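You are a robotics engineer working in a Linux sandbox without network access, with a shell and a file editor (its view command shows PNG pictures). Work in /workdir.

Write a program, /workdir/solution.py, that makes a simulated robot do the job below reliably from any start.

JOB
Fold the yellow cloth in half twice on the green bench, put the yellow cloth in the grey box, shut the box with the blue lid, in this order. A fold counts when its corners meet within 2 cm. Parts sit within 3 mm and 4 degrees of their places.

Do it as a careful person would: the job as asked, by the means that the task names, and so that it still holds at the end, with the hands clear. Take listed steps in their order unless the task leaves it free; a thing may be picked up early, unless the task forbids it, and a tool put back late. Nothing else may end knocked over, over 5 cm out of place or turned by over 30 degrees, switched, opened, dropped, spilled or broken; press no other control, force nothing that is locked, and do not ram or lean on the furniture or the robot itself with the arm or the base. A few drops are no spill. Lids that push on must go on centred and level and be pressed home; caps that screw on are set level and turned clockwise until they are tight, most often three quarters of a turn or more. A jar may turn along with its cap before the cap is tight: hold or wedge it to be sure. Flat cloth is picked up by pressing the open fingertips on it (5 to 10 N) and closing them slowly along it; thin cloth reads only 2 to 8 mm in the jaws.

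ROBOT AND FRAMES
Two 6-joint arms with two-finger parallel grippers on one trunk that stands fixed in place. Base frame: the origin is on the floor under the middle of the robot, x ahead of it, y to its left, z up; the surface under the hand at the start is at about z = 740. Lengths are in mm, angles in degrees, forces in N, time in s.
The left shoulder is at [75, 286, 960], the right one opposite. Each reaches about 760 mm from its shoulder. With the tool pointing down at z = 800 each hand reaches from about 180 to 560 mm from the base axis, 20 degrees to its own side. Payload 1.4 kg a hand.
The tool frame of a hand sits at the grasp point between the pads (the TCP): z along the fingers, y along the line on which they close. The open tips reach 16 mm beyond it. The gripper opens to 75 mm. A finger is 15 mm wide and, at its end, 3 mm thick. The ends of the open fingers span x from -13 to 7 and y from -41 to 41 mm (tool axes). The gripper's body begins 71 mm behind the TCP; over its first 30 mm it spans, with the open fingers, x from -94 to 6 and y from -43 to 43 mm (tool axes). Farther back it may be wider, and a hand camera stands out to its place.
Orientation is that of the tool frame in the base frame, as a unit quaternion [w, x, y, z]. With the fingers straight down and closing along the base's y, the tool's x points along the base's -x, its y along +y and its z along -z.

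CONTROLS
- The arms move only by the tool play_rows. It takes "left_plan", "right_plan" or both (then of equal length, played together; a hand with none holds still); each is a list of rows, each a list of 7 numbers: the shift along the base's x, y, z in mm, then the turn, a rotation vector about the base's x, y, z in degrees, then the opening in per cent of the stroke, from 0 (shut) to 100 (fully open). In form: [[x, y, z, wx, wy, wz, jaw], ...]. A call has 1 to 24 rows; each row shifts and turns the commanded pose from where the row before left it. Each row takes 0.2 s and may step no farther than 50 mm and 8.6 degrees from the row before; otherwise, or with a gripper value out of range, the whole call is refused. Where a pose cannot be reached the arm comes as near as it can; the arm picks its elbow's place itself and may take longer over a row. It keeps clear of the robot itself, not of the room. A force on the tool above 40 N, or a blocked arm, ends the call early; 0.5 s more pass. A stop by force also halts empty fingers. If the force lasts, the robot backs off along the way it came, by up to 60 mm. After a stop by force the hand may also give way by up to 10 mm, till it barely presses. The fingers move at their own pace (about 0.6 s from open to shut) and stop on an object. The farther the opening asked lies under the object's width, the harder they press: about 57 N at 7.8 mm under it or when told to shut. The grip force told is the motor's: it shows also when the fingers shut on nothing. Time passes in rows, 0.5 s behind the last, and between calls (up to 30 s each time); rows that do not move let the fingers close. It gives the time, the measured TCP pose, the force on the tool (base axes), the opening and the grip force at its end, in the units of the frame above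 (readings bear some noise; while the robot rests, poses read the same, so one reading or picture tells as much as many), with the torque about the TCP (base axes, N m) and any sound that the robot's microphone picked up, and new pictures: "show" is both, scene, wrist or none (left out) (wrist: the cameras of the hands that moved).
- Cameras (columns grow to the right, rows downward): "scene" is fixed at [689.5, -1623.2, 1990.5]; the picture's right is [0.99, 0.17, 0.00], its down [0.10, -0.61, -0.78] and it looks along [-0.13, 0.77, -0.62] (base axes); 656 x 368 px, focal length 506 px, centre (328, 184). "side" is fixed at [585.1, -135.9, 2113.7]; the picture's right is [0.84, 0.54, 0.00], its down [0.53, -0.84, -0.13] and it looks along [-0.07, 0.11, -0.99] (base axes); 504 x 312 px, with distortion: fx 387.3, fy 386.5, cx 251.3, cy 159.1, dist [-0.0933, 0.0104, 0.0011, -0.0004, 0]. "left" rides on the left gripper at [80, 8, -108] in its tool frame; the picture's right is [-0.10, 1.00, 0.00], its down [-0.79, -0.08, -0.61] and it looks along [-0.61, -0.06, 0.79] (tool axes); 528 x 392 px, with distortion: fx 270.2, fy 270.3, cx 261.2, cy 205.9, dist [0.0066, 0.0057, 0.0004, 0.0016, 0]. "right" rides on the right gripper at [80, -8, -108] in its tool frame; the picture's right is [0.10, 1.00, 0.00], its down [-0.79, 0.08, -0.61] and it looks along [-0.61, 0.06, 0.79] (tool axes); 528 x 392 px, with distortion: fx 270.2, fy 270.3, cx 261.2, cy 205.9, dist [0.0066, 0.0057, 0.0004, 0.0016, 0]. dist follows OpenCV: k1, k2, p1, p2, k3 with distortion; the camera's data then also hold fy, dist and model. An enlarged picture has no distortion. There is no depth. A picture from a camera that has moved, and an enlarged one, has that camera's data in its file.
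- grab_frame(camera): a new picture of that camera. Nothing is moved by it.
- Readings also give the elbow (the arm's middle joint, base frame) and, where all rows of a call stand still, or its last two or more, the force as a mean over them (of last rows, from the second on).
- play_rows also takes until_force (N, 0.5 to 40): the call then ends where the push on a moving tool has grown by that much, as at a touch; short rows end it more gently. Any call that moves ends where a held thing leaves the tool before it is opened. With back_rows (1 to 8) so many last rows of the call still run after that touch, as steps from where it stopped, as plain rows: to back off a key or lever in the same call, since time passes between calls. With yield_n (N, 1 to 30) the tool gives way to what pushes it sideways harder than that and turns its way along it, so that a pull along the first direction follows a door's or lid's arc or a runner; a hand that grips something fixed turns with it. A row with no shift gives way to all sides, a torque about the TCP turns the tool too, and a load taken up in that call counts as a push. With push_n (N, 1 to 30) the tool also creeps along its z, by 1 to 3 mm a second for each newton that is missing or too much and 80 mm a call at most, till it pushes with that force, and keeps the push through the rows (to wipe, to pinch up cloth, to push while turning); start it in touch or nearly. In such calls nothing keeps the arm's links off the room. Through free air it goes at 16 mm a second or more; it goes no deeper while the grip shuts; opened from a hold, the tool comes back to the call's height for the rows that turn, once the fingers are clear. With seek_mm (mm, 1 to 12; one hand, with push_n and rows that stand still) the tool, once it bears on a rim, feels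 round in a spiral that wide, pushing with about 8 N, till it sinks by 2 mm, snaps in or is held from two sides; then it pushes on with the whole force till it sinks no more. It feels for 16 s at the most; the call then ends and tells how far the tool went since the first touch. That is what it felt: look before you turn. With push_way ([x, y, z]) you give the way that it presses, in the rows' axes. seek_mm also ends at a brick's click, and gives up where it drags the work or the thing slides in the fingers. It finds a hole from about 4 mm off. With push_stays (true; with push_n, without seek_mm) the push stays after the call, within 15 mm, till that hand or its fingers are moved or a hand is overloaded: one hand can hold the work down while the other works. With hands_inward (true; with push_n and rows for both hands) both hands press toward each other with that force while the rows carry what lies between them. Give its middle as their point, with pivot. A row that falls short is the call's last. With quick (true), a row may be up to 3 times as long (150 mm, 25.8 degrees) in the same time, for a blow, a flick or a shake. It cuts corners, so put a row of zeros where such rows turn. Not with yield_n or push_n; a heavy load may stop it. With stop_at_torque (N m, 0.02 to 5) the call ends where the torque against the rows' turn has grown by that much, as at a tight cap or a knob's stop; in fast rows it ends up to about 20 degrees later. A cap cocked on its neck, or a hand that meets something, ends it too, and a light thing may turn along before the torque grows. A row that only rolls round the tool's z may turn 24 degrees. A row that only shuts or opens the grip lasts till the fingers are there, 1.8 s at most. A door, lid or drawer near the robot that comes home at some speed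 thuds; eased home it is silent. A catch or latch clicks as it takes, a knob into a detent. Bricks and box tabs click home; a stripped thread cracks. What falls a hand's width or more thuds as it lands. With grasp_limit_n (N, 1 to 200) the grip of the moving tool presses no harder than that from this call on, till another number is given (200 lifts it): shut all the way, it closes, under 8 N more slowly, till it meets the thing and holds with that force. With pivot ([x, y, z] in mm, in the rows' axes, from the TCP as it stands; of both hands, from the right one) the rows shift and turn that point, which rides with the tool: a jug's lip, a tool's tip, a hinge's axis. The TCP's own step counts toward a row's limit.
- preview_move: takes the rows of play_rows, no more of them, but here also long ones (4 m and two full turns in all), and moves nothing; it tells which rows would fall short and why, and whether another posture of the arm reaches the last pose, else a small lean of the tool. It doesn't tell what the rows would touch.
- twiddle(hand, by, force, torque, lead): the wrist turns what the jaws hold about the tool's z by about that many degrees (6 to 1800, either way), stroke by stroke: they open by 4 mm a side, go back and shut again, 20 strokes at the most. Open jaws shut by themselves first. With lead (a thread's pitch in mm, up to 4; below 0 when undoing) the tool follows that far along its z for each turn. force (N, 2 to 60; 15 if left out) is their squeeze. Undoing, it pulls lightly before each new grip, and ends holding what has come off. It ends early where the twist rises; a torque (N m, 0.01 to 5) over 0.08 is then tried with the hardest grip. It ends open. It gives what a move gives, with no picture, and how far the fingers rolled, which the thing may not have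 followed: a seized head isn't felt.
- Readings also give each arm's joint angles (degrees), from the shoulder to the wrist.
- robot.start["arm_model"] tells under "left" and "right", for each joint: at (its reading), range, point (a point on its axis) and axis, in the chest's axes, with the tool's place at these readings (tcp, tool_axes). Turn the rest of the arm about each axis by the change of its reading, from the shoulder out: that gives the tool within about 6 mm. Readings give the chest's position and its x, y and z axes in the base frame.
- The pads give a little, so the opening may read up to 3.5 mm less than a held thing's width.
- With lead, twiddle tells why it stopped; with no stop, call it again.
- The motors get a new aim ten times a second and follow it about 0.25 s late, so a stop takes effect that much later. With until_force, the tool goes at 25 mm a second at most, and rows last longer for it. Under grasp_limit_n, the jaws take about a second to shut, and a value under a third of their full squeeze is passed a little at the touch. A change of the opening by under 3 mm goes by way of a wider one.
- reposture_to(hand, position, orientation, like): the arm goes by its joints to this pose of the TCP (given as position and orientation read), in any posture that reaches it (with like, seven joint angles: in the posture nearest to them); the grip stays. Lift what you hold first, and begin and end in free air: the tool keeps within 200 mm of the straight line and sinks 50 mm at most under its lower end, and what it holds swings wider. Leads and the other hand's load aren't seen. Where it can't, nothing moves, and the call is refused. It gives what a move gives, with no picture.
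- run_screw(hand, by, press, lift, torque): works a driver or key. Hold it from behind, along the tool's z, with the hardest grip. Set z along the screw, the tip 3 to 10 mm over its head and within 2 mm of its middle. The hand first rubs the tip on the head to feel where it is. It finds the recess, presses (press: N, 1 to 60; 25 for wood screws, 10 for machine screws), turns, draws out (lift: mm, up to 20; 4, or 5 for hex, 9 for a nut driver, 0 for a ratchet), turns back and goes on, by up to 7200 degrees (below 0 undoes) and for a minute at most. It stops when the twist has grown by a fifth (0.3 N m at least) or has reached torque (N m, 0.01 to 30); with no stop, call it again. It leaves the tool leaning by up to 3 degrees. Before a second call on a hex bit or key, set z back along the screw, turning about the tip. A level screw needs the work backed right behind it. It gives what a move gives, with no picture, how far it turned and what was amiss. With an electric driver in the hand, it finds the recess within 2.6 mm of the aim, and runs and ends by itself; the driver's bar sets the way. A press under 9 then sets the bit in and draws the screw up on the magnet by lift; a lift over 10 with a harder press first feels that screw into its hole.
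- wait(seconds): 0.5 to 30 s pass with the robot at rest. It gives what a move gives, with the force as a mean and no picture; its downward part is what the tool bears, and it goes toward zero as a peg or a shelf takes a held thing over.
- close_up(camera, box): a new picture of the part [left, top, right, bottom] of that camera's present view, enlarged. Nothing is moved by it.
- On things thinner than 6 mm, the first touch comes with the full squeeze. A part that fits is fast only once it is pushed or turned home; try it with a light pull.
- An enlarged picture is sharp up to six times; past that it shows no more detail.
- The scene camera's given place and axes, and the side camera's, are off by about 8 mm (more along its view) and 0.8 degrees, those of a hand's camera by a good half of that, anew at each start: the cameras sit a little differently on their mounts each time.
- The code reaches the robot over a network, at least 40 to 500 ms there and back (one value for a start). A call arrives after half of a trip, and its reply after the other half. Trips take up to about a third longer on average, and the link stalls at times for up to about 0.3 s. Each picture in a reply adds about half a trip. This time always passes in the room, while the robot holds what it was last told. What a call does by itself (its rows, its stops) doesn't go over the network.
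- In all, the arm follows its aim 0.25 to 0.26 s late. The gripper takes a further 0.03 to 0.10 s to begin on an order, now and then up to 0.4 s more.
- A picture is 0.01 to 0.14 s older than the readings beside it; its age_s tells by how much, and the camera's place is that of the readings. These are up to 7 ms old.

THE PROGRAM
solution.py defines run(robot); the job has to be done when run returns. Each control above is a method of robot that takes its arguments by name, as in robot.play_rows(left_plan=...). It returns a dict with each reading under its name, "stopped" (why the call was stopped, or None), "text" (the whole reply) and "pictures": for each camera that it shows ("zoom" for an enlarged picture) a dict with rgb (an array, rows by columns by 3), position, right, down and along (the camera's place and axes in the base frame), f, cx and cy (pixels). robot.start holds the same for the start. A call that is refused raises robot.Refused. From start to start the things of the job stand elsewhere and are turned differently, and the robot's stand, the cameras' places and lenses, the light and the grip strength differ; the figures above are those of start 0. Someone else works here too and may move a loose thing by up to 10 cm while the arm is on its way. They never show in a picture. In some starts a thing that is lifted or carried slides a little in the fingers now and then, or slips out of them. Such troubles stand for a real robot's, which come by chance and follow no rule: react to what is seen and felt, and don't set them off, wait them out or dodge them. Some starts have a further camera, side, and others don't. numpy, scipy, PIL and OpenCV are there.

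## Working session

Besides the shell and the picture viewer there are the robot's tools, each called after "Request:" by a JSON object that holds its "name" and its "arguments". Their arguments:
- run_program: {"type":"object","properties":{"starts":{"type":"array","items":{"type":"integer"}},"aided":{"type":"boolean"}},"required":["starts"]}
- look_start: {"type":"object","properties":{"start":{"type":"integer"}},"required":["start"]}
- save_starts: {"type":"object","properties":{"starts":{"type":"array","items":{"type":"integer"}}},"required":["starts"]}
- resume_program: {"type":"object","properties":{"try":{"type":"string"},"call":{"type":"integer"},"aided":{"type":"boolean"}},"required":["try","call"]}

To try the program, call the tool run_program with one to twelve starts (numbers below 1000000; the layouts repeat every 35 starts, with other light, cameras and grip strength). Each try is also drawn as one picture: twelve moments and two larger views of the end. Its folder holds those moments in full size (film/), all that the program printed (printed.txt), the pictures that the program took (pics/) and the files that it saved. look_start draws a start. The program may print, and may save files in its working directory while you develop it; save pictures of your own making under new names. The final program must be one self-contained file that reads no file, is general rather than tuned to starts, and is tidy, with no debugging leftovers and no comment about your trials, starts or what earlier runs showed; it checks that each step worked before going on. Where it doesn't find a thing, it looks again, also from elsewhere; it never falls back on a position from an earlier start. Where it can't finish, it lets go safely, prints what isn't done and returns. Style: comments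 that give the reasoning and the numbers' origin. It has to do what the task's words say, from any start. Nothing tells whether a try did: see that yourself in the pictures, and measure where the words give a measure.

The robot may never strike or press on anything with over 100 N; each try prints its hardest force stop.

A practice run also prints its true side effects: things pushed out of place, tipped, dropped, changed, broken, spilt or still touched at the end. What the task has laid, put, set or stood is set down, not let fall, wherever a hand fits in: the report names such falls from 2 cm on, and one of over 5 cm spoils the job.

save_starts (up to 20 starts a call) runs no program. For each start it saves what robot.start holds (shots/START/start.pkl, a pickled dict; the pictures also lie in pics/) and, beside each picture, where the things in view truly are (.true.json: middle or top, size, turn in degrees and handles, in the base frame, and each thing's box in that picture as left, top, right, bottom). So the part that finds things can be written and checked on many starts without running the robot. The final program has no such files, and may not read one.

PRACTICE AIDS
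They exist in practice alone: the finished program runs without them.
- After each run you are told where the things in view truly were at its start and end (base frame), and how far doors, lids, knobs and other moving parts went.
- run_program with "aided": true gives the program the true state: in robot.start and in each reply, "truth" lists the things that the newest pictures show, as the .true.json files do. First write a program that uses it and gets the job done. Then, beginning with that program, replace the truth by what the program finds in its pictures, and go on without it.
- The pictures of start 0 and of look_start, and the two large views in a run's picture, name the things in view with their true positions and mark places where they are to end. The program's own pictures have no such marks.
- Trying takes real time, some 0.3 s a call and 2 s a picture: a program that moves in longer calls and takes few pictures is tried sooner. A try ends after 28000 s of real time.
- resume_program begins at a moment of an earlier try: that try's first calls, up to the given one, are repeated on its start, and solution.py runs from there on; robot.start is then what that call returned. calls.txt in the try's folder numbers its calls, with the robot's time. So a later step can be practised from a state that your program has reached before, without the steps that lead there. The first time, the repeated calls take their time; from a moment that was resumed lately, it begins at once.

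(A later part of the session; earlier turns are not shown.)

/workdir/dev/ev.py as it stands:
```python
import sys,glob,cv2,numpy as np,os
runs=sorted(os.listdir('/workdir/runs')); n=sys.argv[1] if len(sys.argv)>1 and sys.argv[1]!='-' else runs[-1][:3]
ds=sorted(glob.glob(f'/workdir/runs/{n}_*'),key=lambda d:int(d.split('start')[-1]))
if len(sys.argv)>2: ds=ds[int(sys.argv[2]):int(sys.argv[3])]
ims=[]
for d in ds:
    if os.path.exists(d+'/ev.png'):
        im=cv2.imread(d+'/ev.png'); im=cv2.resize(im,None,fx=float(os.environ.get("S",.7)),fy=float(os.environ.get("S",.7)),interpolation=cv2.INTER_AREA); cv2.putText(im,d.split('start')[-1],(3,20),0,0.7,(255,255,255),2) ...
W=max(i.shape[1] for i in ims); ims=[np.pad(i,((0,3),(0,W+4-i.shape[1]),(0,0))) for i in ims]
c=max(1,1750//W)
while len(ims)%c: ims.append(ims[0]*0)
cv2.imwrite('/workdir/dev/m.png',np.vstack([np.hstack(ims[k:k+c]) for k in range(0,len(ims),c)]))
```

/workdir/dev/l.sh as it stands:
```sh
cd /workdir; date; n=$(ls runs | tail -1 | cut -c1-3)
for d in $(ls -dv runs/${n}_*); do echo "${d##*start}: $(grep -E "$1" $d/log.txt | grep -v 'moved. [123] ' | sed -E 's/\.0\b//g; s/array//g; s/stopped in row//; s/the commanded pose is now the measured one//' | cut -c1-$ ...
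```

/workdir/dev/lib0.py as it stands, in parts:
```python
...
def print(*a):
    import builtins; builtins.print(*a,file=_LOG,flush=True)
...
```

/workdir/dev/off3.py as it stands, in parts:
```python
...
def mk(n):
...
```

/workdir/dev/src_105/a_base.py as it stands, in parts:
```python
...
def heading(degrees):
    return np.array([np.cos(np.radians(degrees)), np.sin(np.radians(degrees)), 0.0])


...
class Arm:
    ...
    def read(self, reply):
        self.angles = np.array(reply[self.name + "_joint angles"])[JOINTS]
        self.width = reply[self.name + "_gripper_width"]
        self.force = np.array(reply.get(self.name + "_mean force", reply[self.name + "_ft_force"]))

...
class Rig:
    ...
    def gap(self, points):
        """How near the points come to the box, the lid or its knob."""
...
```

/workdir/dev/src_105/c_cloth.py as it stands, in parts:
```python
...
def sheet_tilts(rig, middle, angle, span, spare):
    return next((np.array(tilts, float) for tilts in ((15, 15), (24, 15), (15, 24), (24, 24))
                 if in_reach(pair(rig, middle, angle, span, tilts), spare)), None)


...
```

Request:
{"name": "run_program", "arguments": {"starts": [2,4,10,11,12,14,19,20,25,29,33,3], "aided": true}}

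```text
start 2: the program ran to its end; ended at 152 s after 101 calls; force stops 0; side effects: none; picture: runs/106_start2/film.png
truly, at the start (base frame, mm): yellow cloth middle [447.0, -26.0, 741.0]; green bench top [549.0, -50.0, 740.0], turned -90.0 degrees; box top [400.0, -370.0, 744.0], turned -90.0 degrees; blue lid middle [412.0, 326.0, 758.0], turned -103.0 degrees; grey box middle [400.0, -370.0, 762.0], turned -90.0 degrees
truly, at the end (base frame, mm): yellow cloth middle [434.0, -21.0, 744.0]; green bench top [549.0, -50.0, 740.0], turned -90.0 degrees; box top [400.0, -370.0, 744.0], turned -90.0 degrees; blue lid middle [412.0, 326.0, 758.0], turned -103.0 degrees; grey box middle [400.0, -370.0, 762.0], turned -90.0 degrees

start 4: the program ran to its end; ended at 165 s after 101 calls; force stops 0; side effects: none; picture: runs/106_start4/film.png
truly, at the start (base frame, mm): yellow cloth middle [375.0, 2.0, 741.0]; green bench top [549.0, 0.0, 740.0], turned -90.0 degrees; box top [400.0, -320.0, 744.0], turned -90.0 degrees; blue lid middle [519.0, 420.0, 758.0], turned 106.0 degrees; grey box middle [400.0, -320.0, 762.0], turned -90.0 degrees
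truly, at the end (base frame, mm): yellow cloth middle [426.0, 31.0, 745.0]; green bench top [549.0, 0.0, 740.0], turned -90.0 degrees; box top [400.0, -320.0, 744.0], turned -90.0 degrees; blue lid middle [519.0, 420.0, 758.0], turned 106.0 degrees; grey box middle [400.0, -320.0, 762.0], turned -90.0 degrees

start 10: the program ran to its end; ended at 182 s after 99 calls; force stops 0; side effects: none; picture: runs/106_start10/film.png
truly, at the start (base frame, mm): yellow cloth middle [380.0, -56.0, 741.0]; green bench top [549.0, -50.0, 740.0], turned -90.0 degrees; box top [400.0, -370.0, 744.0], turned -90.0 degrees; blue lid middle [454.0, 301.0, 758.0], turned 178.0 degrees; grey box middle [400.0, -370.0, 762.0], turned -90.0 degrees
truly, at the end (base frame, mm): yellow cloth middle [441.0, -36.0, 746.0]; green bench top [549.0, -50.0, 740.0], turned -90.0 degrees; box top [400.0, -370.0, 744.0], turned -90.0 degrees; blue lid middle [454.0, 301.0, 758.0], turned 178.0 degrees; grey box middle [400.0, -370.0, 762.0], turned -90.0 degrees

start 11: the program ran to its end; ended at 148 s after 81 calls; force stops 0; side effects: gc cloth is still touched; picture: runs/106_start11/film.png
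truly, at the start (base frame, mm): yellow cloth middle [448.0, -67.0, 741.0]; green bench top [549.0, -100.0, 740.0], turned -90.0 degrees; box top [400.0, -420.0, 744.0], turned -90.0 degrees; blue lid middle [377.0, 327.0, 758.0], turned 161.0 degrees; grey box middle [400.0, -420.0, 762.0], turned -90.0 degrees
truly, at the end (base frame, mm): yellow cloth middle [490.0, -26.0, 825.0]; green bench top [549.0, -100.0, 740.0], turned -90.0 degrees; box top [400.0, -420.0, 744.0], turned -90.0 degrees; blue lid middle [377.0, 327.0, 758.0], turned 161.0 degrees; grey box middle [400.0, -420.0, 762.0], turned -90.0 degrees
fold: a move was cut short

start 12: the program ran to its end; ended at 167 s after 102 calls; force stops 0; side effects: none; picture: runs/106_start12/film.png
truly, at the start (base frame, mm): yellow cloth middle [458.0, -19.0, 741.0]; green bench top [599.0, 0.0, 740.0], turned -90.0 degrees; box top [450.0, -320.0, 744.0], turned -90.0 degrees; blue lid middle [472.0, 371.0, 758.0], turned 111.0 degrees; grey box middle [450.0, -320.0, 762.0], turned -90.0 degrees
truly, at the end (base frame, mm): yellow cloth middle [450.0, 12.0, 745.0]; green bench top [599.0, 0.0, 740.0], turned -90.0 degrees; box top [450.0, -320.0, 744.0], turned -90.0 degrees; blue lid middle [472.0, 371.0, 758.0], turned 111.0 degrees; grey box middle [450.0, -320.0, 762.0], turned -90.0 degrees

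start 14: the program ran to its end; ended at 162 s after 85 calls; force stops 0; side effects: none; picture: runs/106_start14/film.png
truly, at the start (base frame, mm): yellow cloth middle [416.0, -40.0, 741.0]; green bench top [549.0, -50.0, 740.0], turned -90.0 degrees; box top [400.0, -370.0, 744.0], turned -90.0 degrees; blue lid middle [440.0, 389.0, 758.0], turned -97.0 degrees; grey box middle [400.0, -370.0, 762.0], turned -90.0 degrees
truly, at the end (base frame, mm): yellow cloth middle [465.0, -7.0, 745.0]; green bench top [549.0, -50.0, 740.0], turned -90.0 degrees; box top [400.0, -370.0, 744.0], turned -90.0 degrees; blue lid middle [440.0, 389.0, 758.0], turned -97.0 degrees; grey box middle [400.0, -370.0, 762.0], turned -90.0 degrees
fold: the fingers did not get both layers

start 19: the program ran to its end; ended at 155 s after 103 calls; force stops 0; side effects: none; picture: runs/106_start19/film.png
truly, at the start (base frame, mm): yellow cloth middle [464.0, -10.0, 741.0]; green bench top [649.0, -50.0, 740.0], turned -90.0 degrees; box top [500.0, -370.0, 744.0], turned -90.0 degrees; blue lid middle [498.0, 382.0, 758.0], turned -126.0 degrees; grey box middle [500.0, -370.0, 762.0], turned -90.0 degrees
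truly, at the end (base frame, mm): yellow cloth middle [454.0, -36.0, 748.0]; green bench top [649.0, -50.0, 740.0], turned -90.0 degrees; box top [500.0, -370.0, 744.0], turned -90.0 degrees; blue lid middle [498.0, 382.0, 758.0], turned -126.0 degrees; grey box middle [500.0, -370.0, 762.0], turned -90.0 degrees

start 20: the program ran to its end; ended at 178 s after 104 calls; force stops 0; side effects: none; picture: runs/106_start20/film.png
truly, at the start (base frame, mm): yellow cloth middle [449.0, 33.0, 741.0]; green bench top [549.0, 0.0, 740.0], turned -90.0 degrees; box top [400.0, -320.0, 744.0], turned -90.0 degrees; blue lid middle [538.0, 372.0, 758.0], turned 163.0 degrees; grey box middle [400.0, -320.0, 762.0], turned -90.0 degrees
truly, at the end (base frame, mm): yellow cloth middle [441.0, 6.0, 750.0]; green bench top [549.0, 0.0, 740.0], turned -90.0 degrees; box top [400.0, -320.0, 744.0], turned -90.0 degrees; blue lid middle [538.0, 372.0, 758.0], turned 163.0 degrees; grey box middle [400.0, -320.0, 762.0], turned -90.0 degrees

start 25: the program ran to its end; ended at 97 s after 67 calls; force stops 0; side effects: none; picture: runs/106_start25/film.png
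truly, at the start (base frame, mm): yellow cloth middle [417.0, -14.0, 741.0]; green bench top [599.0, 0.0, 740.0], turned -90.0 degrees; box top [450.0, -320.0, 744.0], turned -90.0 degrees; blue lid middle [407.0, 409.0, 758.0], turned 102.0 degrees; grey box middle [450.0, -320.0, 762.0], turned -90.0 degrees
truly, at the end (base frame, mm): yellow cloth middle [437.0, 2.0, 742.0]; green bench top [599.0, 0.0, 740.0], turned -90.0 degrees; box top [450.0, -320.0, 744.0], turned -90.0 degrees; blue lid middle [407.0, 409.0, 758.0], turned 102.0 degrees; grey box middle [450.0, -320.0, 762.0], turned -90.0 degrees
fold: the cloth has been moved

start 29: the program ran to its end; ended at 98 s after 67 calls; force stops 0; side effects: none; picture: runs/106_start29/film.png
truly, at the start (base frame, mm): yellow cloth middle [447.0, -70.0, 741.0]; green bench top [549.0, -50.0, 740.0], turned -90.0 degrees; box top [400.0, -370.0, 744.0], turned -90.0 degrees; blue lid middle [516.0, 322.0, 758.0], turned -6.0 degrees; grey box middle [400.0, -370.0, 762.0], turned -90.0 degrees
truly, at the end (base frame, mm): yellow cloth middle [457.0, -3.0, 743.0]; green bench top [549.0, -50.0, 740.0], turned -90.0 degrees; box top [400.0, -370.0, 744.0], turned -90.0 degrees; blue lid middle [516.0, 322.0, 758.0], turned -6.0 degrees; grey box middle [400.0, -370.0, 762.0], turned -90.0 degrees
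fold: the cloth has been moved

start 33: the program ran to its end; ended at 156 s after 139 calls; force stops 0; side effects: none; picture: runs/106_start33/film.png
truly, at the start (base frame, mm): yellow cloth middle [400.0, 29.0, 741.0]; green bench top [599.0, 0.0, 740.0], turned -90.0 degrees; box top [450.0, -320.0, 744.0], turned -90.0 degrees; blue lid middle [527.0, 418.0, 758.0], turned 55.0 degrees; grey box middle [450.0, -320.0, 762.0], turned -90.0 degrees
truly, at the end (base frame, mm): yellow cloth middle [453.0, 8.0, 745.0]; green bench top [599.0, 0.0, 740.0], turned -90.0 degrees; box top [450.0, -320.0, 744.0], turned -90.0 degrees; blue lid middle [527.0, 418.0, 758.0], turned 55.0 degrees; grey box middle [450.0, -320.0, 762.0], turned -90.0 degrees

start 3: the program ran to its end; ended at 176 s after 102 calls; force stops 0; side effects: none; picture: runs/106_start3/film.png
truly, at the start (base frame, mm): yellow cloth middle [392.0, 21.0, 741.0]; green bench top [549.0, 0.0, 740.0], turned -90.0 degrees; box top [400.0, -320.0, 744.0], turned -90.0 degrees; blue lid middle [432.0, 356.0, 758.0], turned 54.0 degrees; grey box middle [400.0, -320.0, 762.0], turned -90.0 degrees
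truly, at the end (base frame, mm): yellow cloth middle [444.0, 5.0, 751.0]; green bench top [549.0, 0.0, 740.0], turned -90.0 degrees; box top [400.0, -320.0, 744.0], turned -90.0 degrees; blue lid middle [432.0, 356.0, 758.0], turned 54.0 degrees; grey box middle [400.0, -320.0, 762.0], turned -90.0 degrees
```

```bash
cd /workdir; W=110 bash dev/l.sh 'TROUBLE|^extent|^tips|STOPPED|^spin|edge again' | cut -c1-520; grep probe runs/106_start33/log.txt; S=.62 X=2400 python3 dev/ev.py - 0 12
```

```text
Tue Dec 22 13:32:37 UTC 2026
2: spin [420.  -20.  740.7] -8.91 14.04 25|extent [128, 131, 129, 130] [2, 1.9]|edge again left 2.75|edge again right 5.15|extents [119, 112] 4.5 4.9|tips 25.96 [[15, -19], [11, -4], [9, 6]]|
3: spin [430.   10.  740.3] -2.4 5.16 12.61|extent [129, 127, 130, 126] [2.2, 2]|edge again left 2.75|edge again right 2.9|extents [131, 118] 2.8 3.3|tips 64.99 [[8, -44], [22, -5], [-1, 14], [-11, 18]]|
4: spin [420.   10.  740.1] -13.12 11 27.3|extent [129, 126, 128, 128] [2.2, 2.1]|edge again left 1.46|edge again right 1.56|extents [126, 112] 3.4 3.3|tips 16.21 [[12, -12], [12, 4]]|
10: spin [420.  -30.  739.7] -3.71 13 26.47|extent [130, 129, 132, 131] [1.7, 2]|edge again left 1.64|edge again right 5.57|extents [123, 116] 8.3 3.3|tips 17.29 [[14, -11], [7, 5]]|
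11: spin [420.  -40.  739.8] 4.95 18.5 25|extent [131, 131, 129, 128] [2.5, 2]|edge again left 1.26|edge again right 5.52|extents [121, 126] 11.5 3.1|STOPPED 147.5 [' 4 (left hand): the held thing left the tool; '] [0, 3.1]|TROUBLE fold a move was cut short|
12: spin [450.   10.  740.9] -9.46 11 7|extent [129, 128, 128, 129] [2.1, 1.9]|edge again left -1.22|edge again right 6.25|extents [124, 105] 7.8 3|tips -43.63 [[18, -14], [8, 5], [-9, 6], [-18, 11]]|
14: spin [420.    0.  739.9] -10.75 57 25|extent [128, 130, 130, 131] [1.8, 2]|edge again left 1.44|edge again right 5.92|extents [150, 131] 45.1 2.7|TROUBLE fold the fingers did not get both layers|
19: spin [470.    0.  739.3] 0.42 24.52 -29|extent [129, 128, 132, 127] [2.2, 2.3]|edge again left 1.43|edge again right 5.03|STOPPED 105.8 [' 11 (right hand): the held thing left the tool; '] [11.1]|extents [107, 126] 3.8 3.9|STOPPED 123.1 ["left hand short: row 11 (row 11: the arm can't take that pose from this posture; short by 10 m|tips -46.11 [[9, 8], [-26, 17], [-31, 30]]|
20: spin [420.   10.  740.3] -3.81 11 23|extent [131, 128, 131, 127] [2.2, 1.9]|edge again left 3.5|edge again right 9.7|STOPPED 127.3 [' 11 (left hand): the held thing left the tool; '] [11.3]|extents [121, 123] 4.2 3.8|tips -15.64 [[10, 7], [-6, 8]]|
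25: spin [450.   10.  740.3] -2.4 11 7|extent [130, 125, 130, 126] [1.9, 2.8]|edge again left 1.08|edge again right None|TROUBLE fold the cloth has been moved|
29: spin [420.    0.  739.4] 5.17 12.22 22.48|extent [128, 128, 133, 131] [2.3, 2.1]|edge again left 1.75|edge again right None|TROUBLE fold the cloth has been moved|
33: spin [450.   10.  739.7] -4.36 11 3.62|extent [131, 127, 132, 127] [1.9, 2.2]|edge again left 1.68|edge again right 5.23|STOPPED 109.1 [' 12 (right hand): the held thing left the tool; '] [6.7]|extents [103, 126] 3.5 3.2|tips -48.47 [[13, 4], [-34, 17]]|STOPPED 154.6 ["left hand short: row 3 (row 3: the arm can't take that pose from this posture; short by 4 mm a|
VAR {'spin': -90, 'probe': True, 'toes': (16, -32), 'sa': -20, 'sb': -10, 'slope1': 15, 'offs': (0, 0)}
probe 410 0 0 [(35, -10, False), (35, 0, True), (45, -10, False), (45, 0, False)]
probe 440 0 0 [(35, -10, False), (35, 0, True), (35, 10, True), (45, -10, False), (45, 0, False), (45, 10, False)]
probe 440 40 15 [(25, -10, True), (25, 0, True), (25, 10, True), (25, 20, True), (35, -10, True), (35, 0, True), (35, 10, True), (35, 20, True), (45, -10, False), (45, 0, False), (45, 10, True), (45, 20, True)]
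probe 475 20 0 [(45, -10, False), (45, 0, False), (45, 10, False), (45, 20, True)]
probe 475 20 20 [(35, -10, True), (35, 0, True), (35, 10, True), (35, 20, True), (45, -10, False), (45, 0, False), (45, 10, True), (45, 20, True)]
```

View /workdir/dev/m.png

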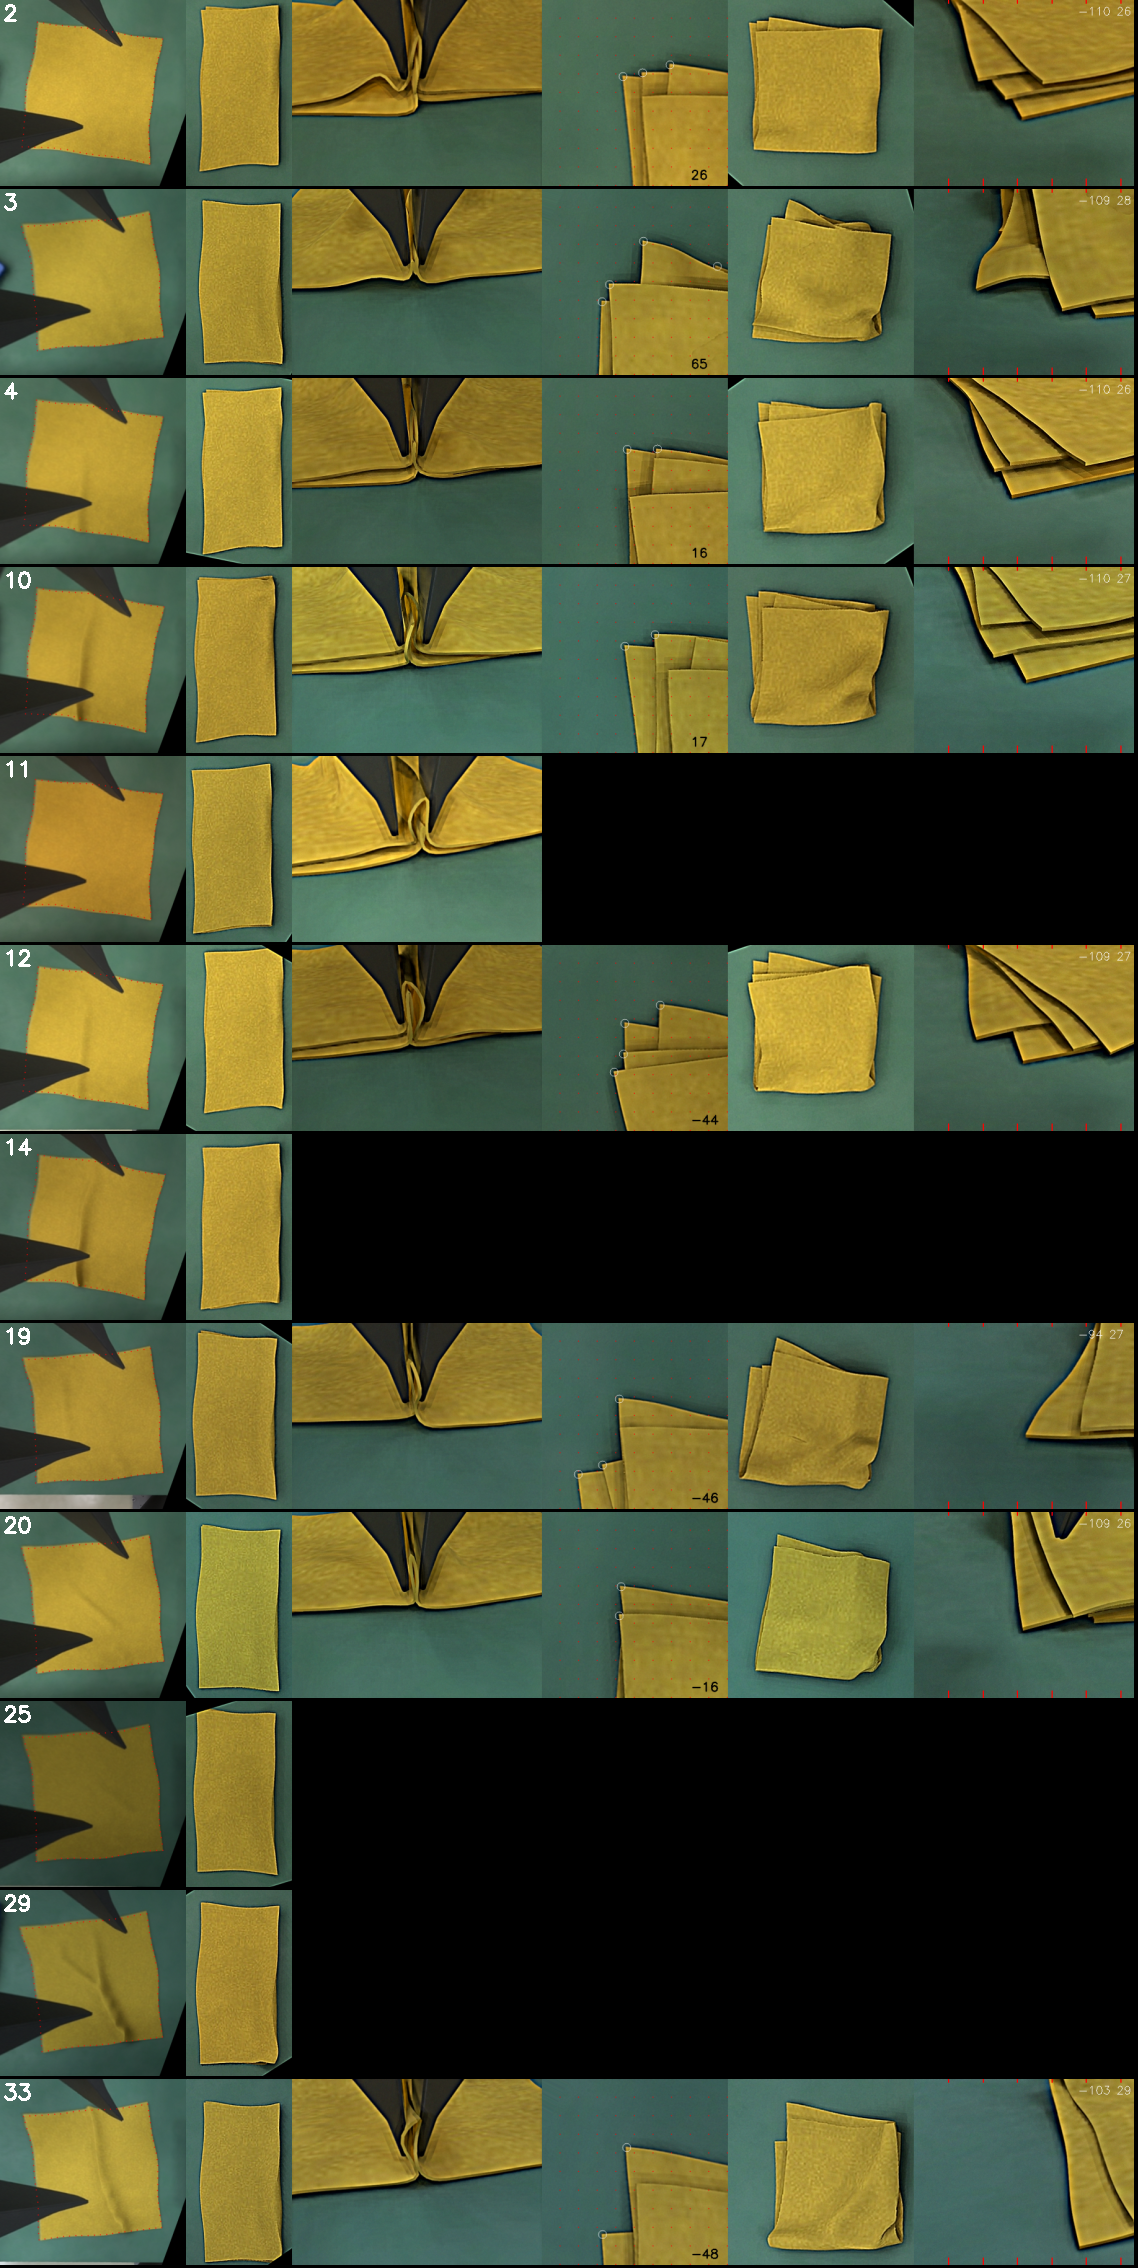

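```bash
cd /workdir; python3 - <<'E'
import cv2,glob,numpy as np
a=[];b=[]
for s in (2,4,10,12,20):
    d=glob.glob(f'runs/106_*start{s}')[0]
    a.append(cv2.imread(glob.glob(d+'/z*_strip.png')[0])); 
    t=cv2.imread(glob.glob(d+'/z*_tips.png')[0]); t=np.clip(t*3.-2.*cv2.GaussianBlur(t,(0,0),3),0,255).astype(np.uint8)
    for k in range(0,400,40):
        for j in range(0,400,40): t[k:k+2,j:j+2]=(0,0,255)
    b.append(np.vstack([t.transpose(1,0,2)[::-1,::-1],cv2.imread(d+'/o_e.png')[20:420,20:420]]))
cv2.imwrite('dev/m.png',np.vstack([np.hstack(a),np.hstack(b)]))
E
grep -h "spun\|^inspect" runs/106_start{2,4,10,14}/log.txt
```

```text
spun l 35.5 [333.2  79.4 742.4] err [8.6 4.  0.7] [ 0.8 -1.4 -0. ] F [2.9 1.1 5.8] w 19.6
spun r 35.5 [ 498.4 -128.3  742.2] err [-17.  -12.8   0.5] [-2.2  4.  -0.6] F [0.5 0.  6.6] w 20.5
inspect [[253.0, -157.0], [547.0, -187.0], [587.0, 109.0], [292.0, 145.0]] [295.9 298.7 296.8 304.9]
inspect [[271.0, -76.0], [394.0, -160.0], [585.0, 70.0], [468.0, 160.0]] [149.  298.8 147.5 308.1]
inspect [[361.0, -95.0], [511.0, -100.0], [510.0, 56.0], [363.0, 47.0]] [150.3 155.8 147.8 141.8]
spun l 38.0 [334.3 109.2 741.3] err [9.8 3.7 0.2] [ 0.7 -1.9  0.2] F [-0.7  2.4  5.6] w 19.3
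spun r 38.0 [499.5 -95.7 739.7] err [-16.  -10.2  -1.4] [-2.4  3.8 -0.5] F [-1.  -1.8  6.4] w 20.2
inspect [[251.0, -123.0], [545.0, -157.0], [584.0, 142.0], [288.0, 172.0]] [295.9 301.  297.4 296.6]
inspect [[268.0, -67.0], [384.0, -158.0], [590.0, 59.0], [481.0, 158.0]] [147.5 299.  147.7 309.8]
inspect [[358.0, -41.0], [502.0, -43.0], [500.0, 111.0], [348.0, 103.0]] [144.  153.8 151.7 145.1]
spun l 45.2 [340.2  67.1 742.2] err [15.6  1.7  1.5] [ 0.8 -2.4  0.5] F [2.8 1.6 7.8] w 20.7
spun r 45.2 [ 498.5 -137.7  742.2] err [-17.  -12.2   1.5] [-2.4  3.7 -0.5] F [-5.4 -3.8  7.1] w 19.5
inspect [[251.0, -154.0], [545.0, -197.0], [589.0, 103.0], [292.0, 130.0]] [297.6 303.3 299.  286.7]
inspect [[266.0, -73.0], [382.0, -168.0], [591.0, 47.0], [485.0, 147.0]] [150.4 300.3 145.4 310.2]
inspect [[375.0, -105.0], [505.0, -120.0], [518.0, 50.0], [371.0, 40.0]] [130.8 171.1 147.3 144.4]
spun l 38.1 [340.1  98.5 742.1] err [15.5  3.   1.2] [ 0.4 -2.4  0.1] F [2.7 1.  7.1] w 20.4
spun r 38.1 [ 497.7 -106.4  742.9] err [-17.8 -10.9   1.9] [-2.   4.  -0.4] F [2.6 0.2 5.8] w 20.3
inspect [[249.0, -121.0], [543.0, -170.0], [590.0, 131.0], [294.0, 162.0]] [298.3 304.5 296.7 285.9]
inspect [[296.0, -77.0], [414.0, -165.0], [612.0, 65.0], [497.0, 153.0]] [147.3 302.8 145.6 306.1]
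```

View /workdir/dev/m.png

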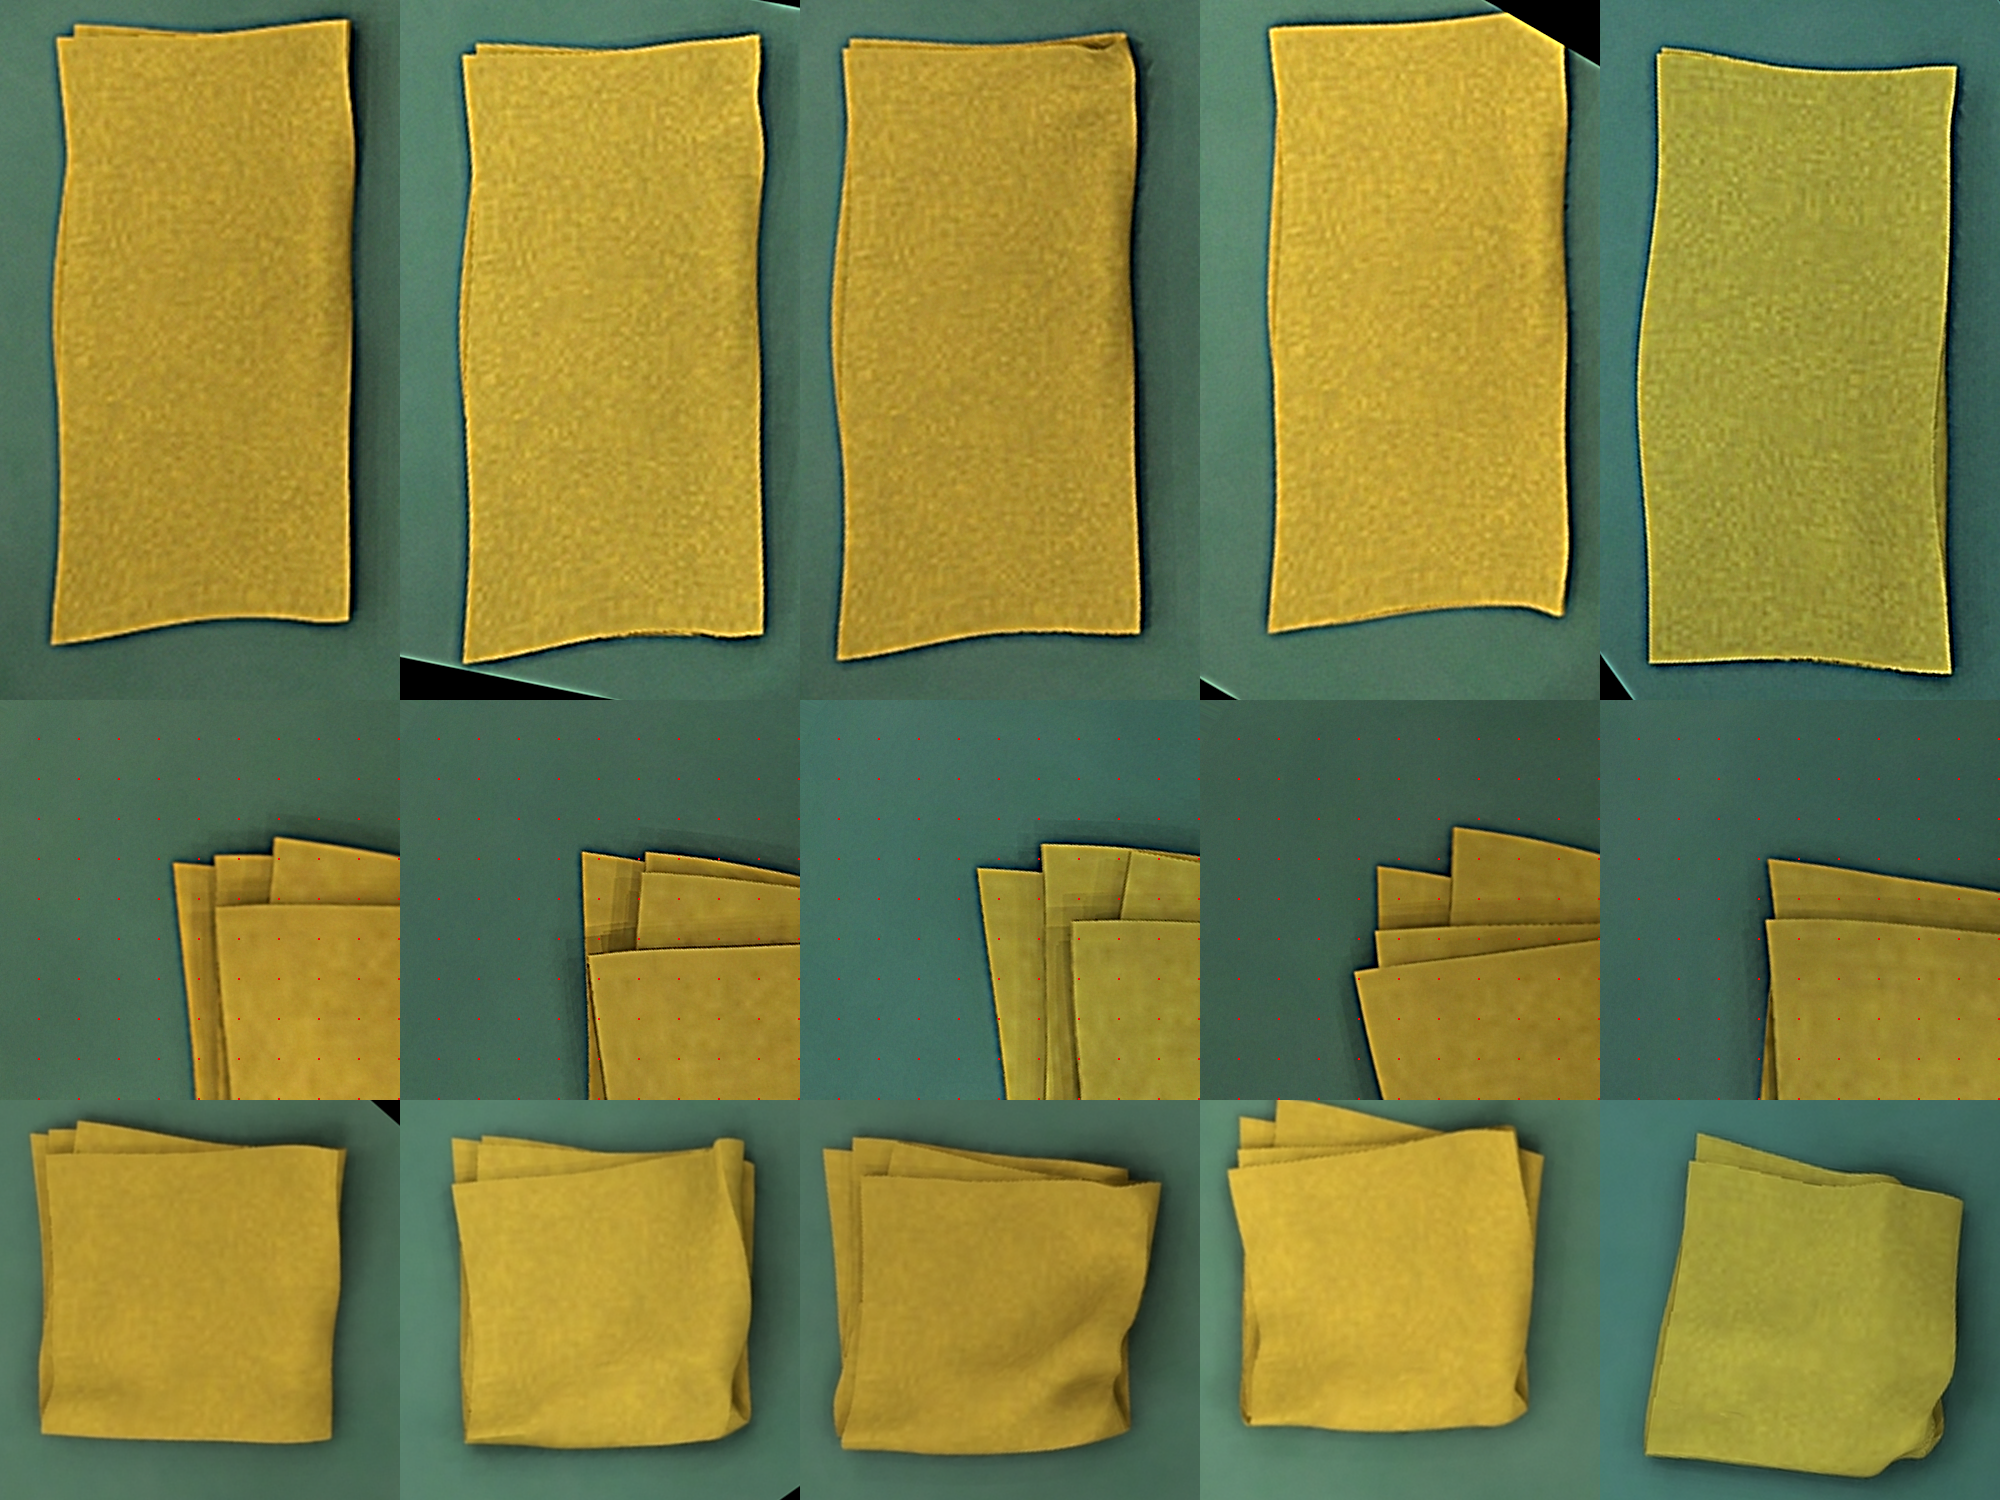

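```bash
cd /workdir; cat > dev/t_spin.py <<'E'
exec(open('/workdir/dev/off3.py').read().split("if __name__")[0])
ring=np.array([217*heading(a) for a in range(0,360,4)])
for n in range(35):
    rig,t=mk(n); e=t['grey box']['centre'][0]-210; c=np.array(t['yellow cloth']['corners']).mean(0)
    sites=[np.array([x,y,740.]) for x in range(int(max(380,e+130)),510,10) for y in range(-150,101,5)]
    s=max(sites,key=lambda s:min(10,rig.gap(s[None])-217)-.01*abs(s[0]-430))
    xs=[x for x in range(330,540,10) if sheet_tilts(rig,np.array([x,s[1],741]),0,279,12) is not None]
    print(n,e,c[:2],s[:2],round(rig.gap(s[None])-217),'fold x',xs[:1],xs[-1:])
E
python3 dev/t_spin.py; cat runs/106_start2/calls.txt | cut -c1-90 | awk 'NR%3==0' | head -40
```

```text
0 190.0 [374.  -23.2] [500.   0.] -1 fold x [330] [530]
1 240.0 [474.2 -69. ] [430. -65.] -12 fold x [330] [530]
2 190.0 [442.8 -22.5] [430. -40.] 13 fold x [330] [530]
3 190.0 [387.2  24.2] [380.   5.] 4 fold x [330] [530]
4 190.0 [370.8   5.8] [430.  10.] 13 fold x [330] [530]
5 290.0 [480.5 -27.8] [430. -20.] -17 fold x [330] [530]
6 290.0 [ 553.2 -128.2] [430. -90.] 13 fold x [330] [530]
7 290.0 [510.2 -35.2] [500. -65.] -16 fold x [330] [530]
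8 290.0 [509.5 -38.8] [430. -40.] 13 fold x [330] [530]
9 190.0 [391. -43.] [500. -10.] -12 fold x [330] [530]
10 190.0 [375.5 -52.8] [430. -40.] 13 fold x [330] [530]
11 190.0 [443. -64.] [430. -90.] 13 fold x [330] [530]
12 240.0 [453.8 -15.8] [430.  10.] 13 fold x [330] [530]
13 240.0 [421.5 -14. ] [380.  10.] 8 fold x [330] [530]
14 190.0 [411.8 -36.5] [430. -40.] 13 fold x [330] [530]
15 240.0 [429.2 -12. ] [380.  -5.] -2 fold x [330] [530]
16 190.0 [ 419.5 -132.8] [430. -90.] 13 fold x [330] [530]
17 340.0 [494.2 -86.2] [470. -40.] 11 fold x [330] [530]
18 290.0 [542.2 -82.2] [420. -70.] -18 fold x [330] [530]
19 290.0 [459.2  -7.5] [430. -40.] 13 fold x [330] [530]
20 190.0 [444.5  36. ] [430.  10.] 13 fold x [330] [530]
21 240.0 [488.2 -39. ] [390.   0.] 3 fold x [330] [530]
22 190.0 [406.8 -35.2] [500. -55.] -4 fold x [330] [530]
23 190.0 [364.  -34.8] [430. -40.] 13 fold x [330] [530]
24 240.0 [449.2 -16. ] [420.  10.] 13 fold x [330] [530]
25 240.0 [412.2 -11. ] [430.  10.] 13 fold x [330] [530]
26 290.0 [ 464.2 -137. ] [ 420. -100.] 3 fold x [330] [530]
27 340.0 [578.   49.2] [470.  40.] -7 fold x [330] [530]
28 340.0 [519.2  41.8] [470.  45.] -2 fold x [330] [530]
29 190.0 [442.2 -67.5] [430. -40.] 13 fold x [330] [530]
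30 240.0 [484.2 -25.2] [500.  -5.] -6 fold x [330] [530]
31 240.0 [422.   -7.5] [380. -15.] -12 fold x [330] [530]
32 240.0 [472.5 -67. ] [430. -90.] 13 fold x [330] [530]
33 240.0 [395.2  32. ] [430.  10.] 13 fold x [330] [530]
34 290.0 [450.2 -21.5] [430. -40.] 13 fold x [330] [530]
3 1.5 s play_rows
6 3.8 s play_rows
9 6.9 s play_rows
12 7.7 s grab_frame
15 13.0 s grab_frame
18 16.6 s play_rows
21 18.7 s play_rows
24 19.5 s grab_frame
27 27.7 s play_rows
30 35.5 s play_rows
33 42.1 s play_rows
36 44.4 s play_rows
39 45.1 s grab_frame
42 48.4 s grab_frame
45 52.9 s play_rows
48 54.2 s play_rows
51 66.1 s play_rows
54 71.2 s play_rows
57 74.5 s grab_frame
60 77.6 s close_up
63 83.4 s play_rows
66 85.3 s grab_frame
69 87.7 s play_rows
72 91.4 s play_rows
75 105.3 s play_rows
78 114.9 s grab_frame
81 122.2 s play_rows
84 130.0 s play_rows
87 136.2 s play_rows
90 137.1 s grab_frame
93 140.8 s grab_frame
96 144.8 s play_rows
99 150.1 s play_rows
```

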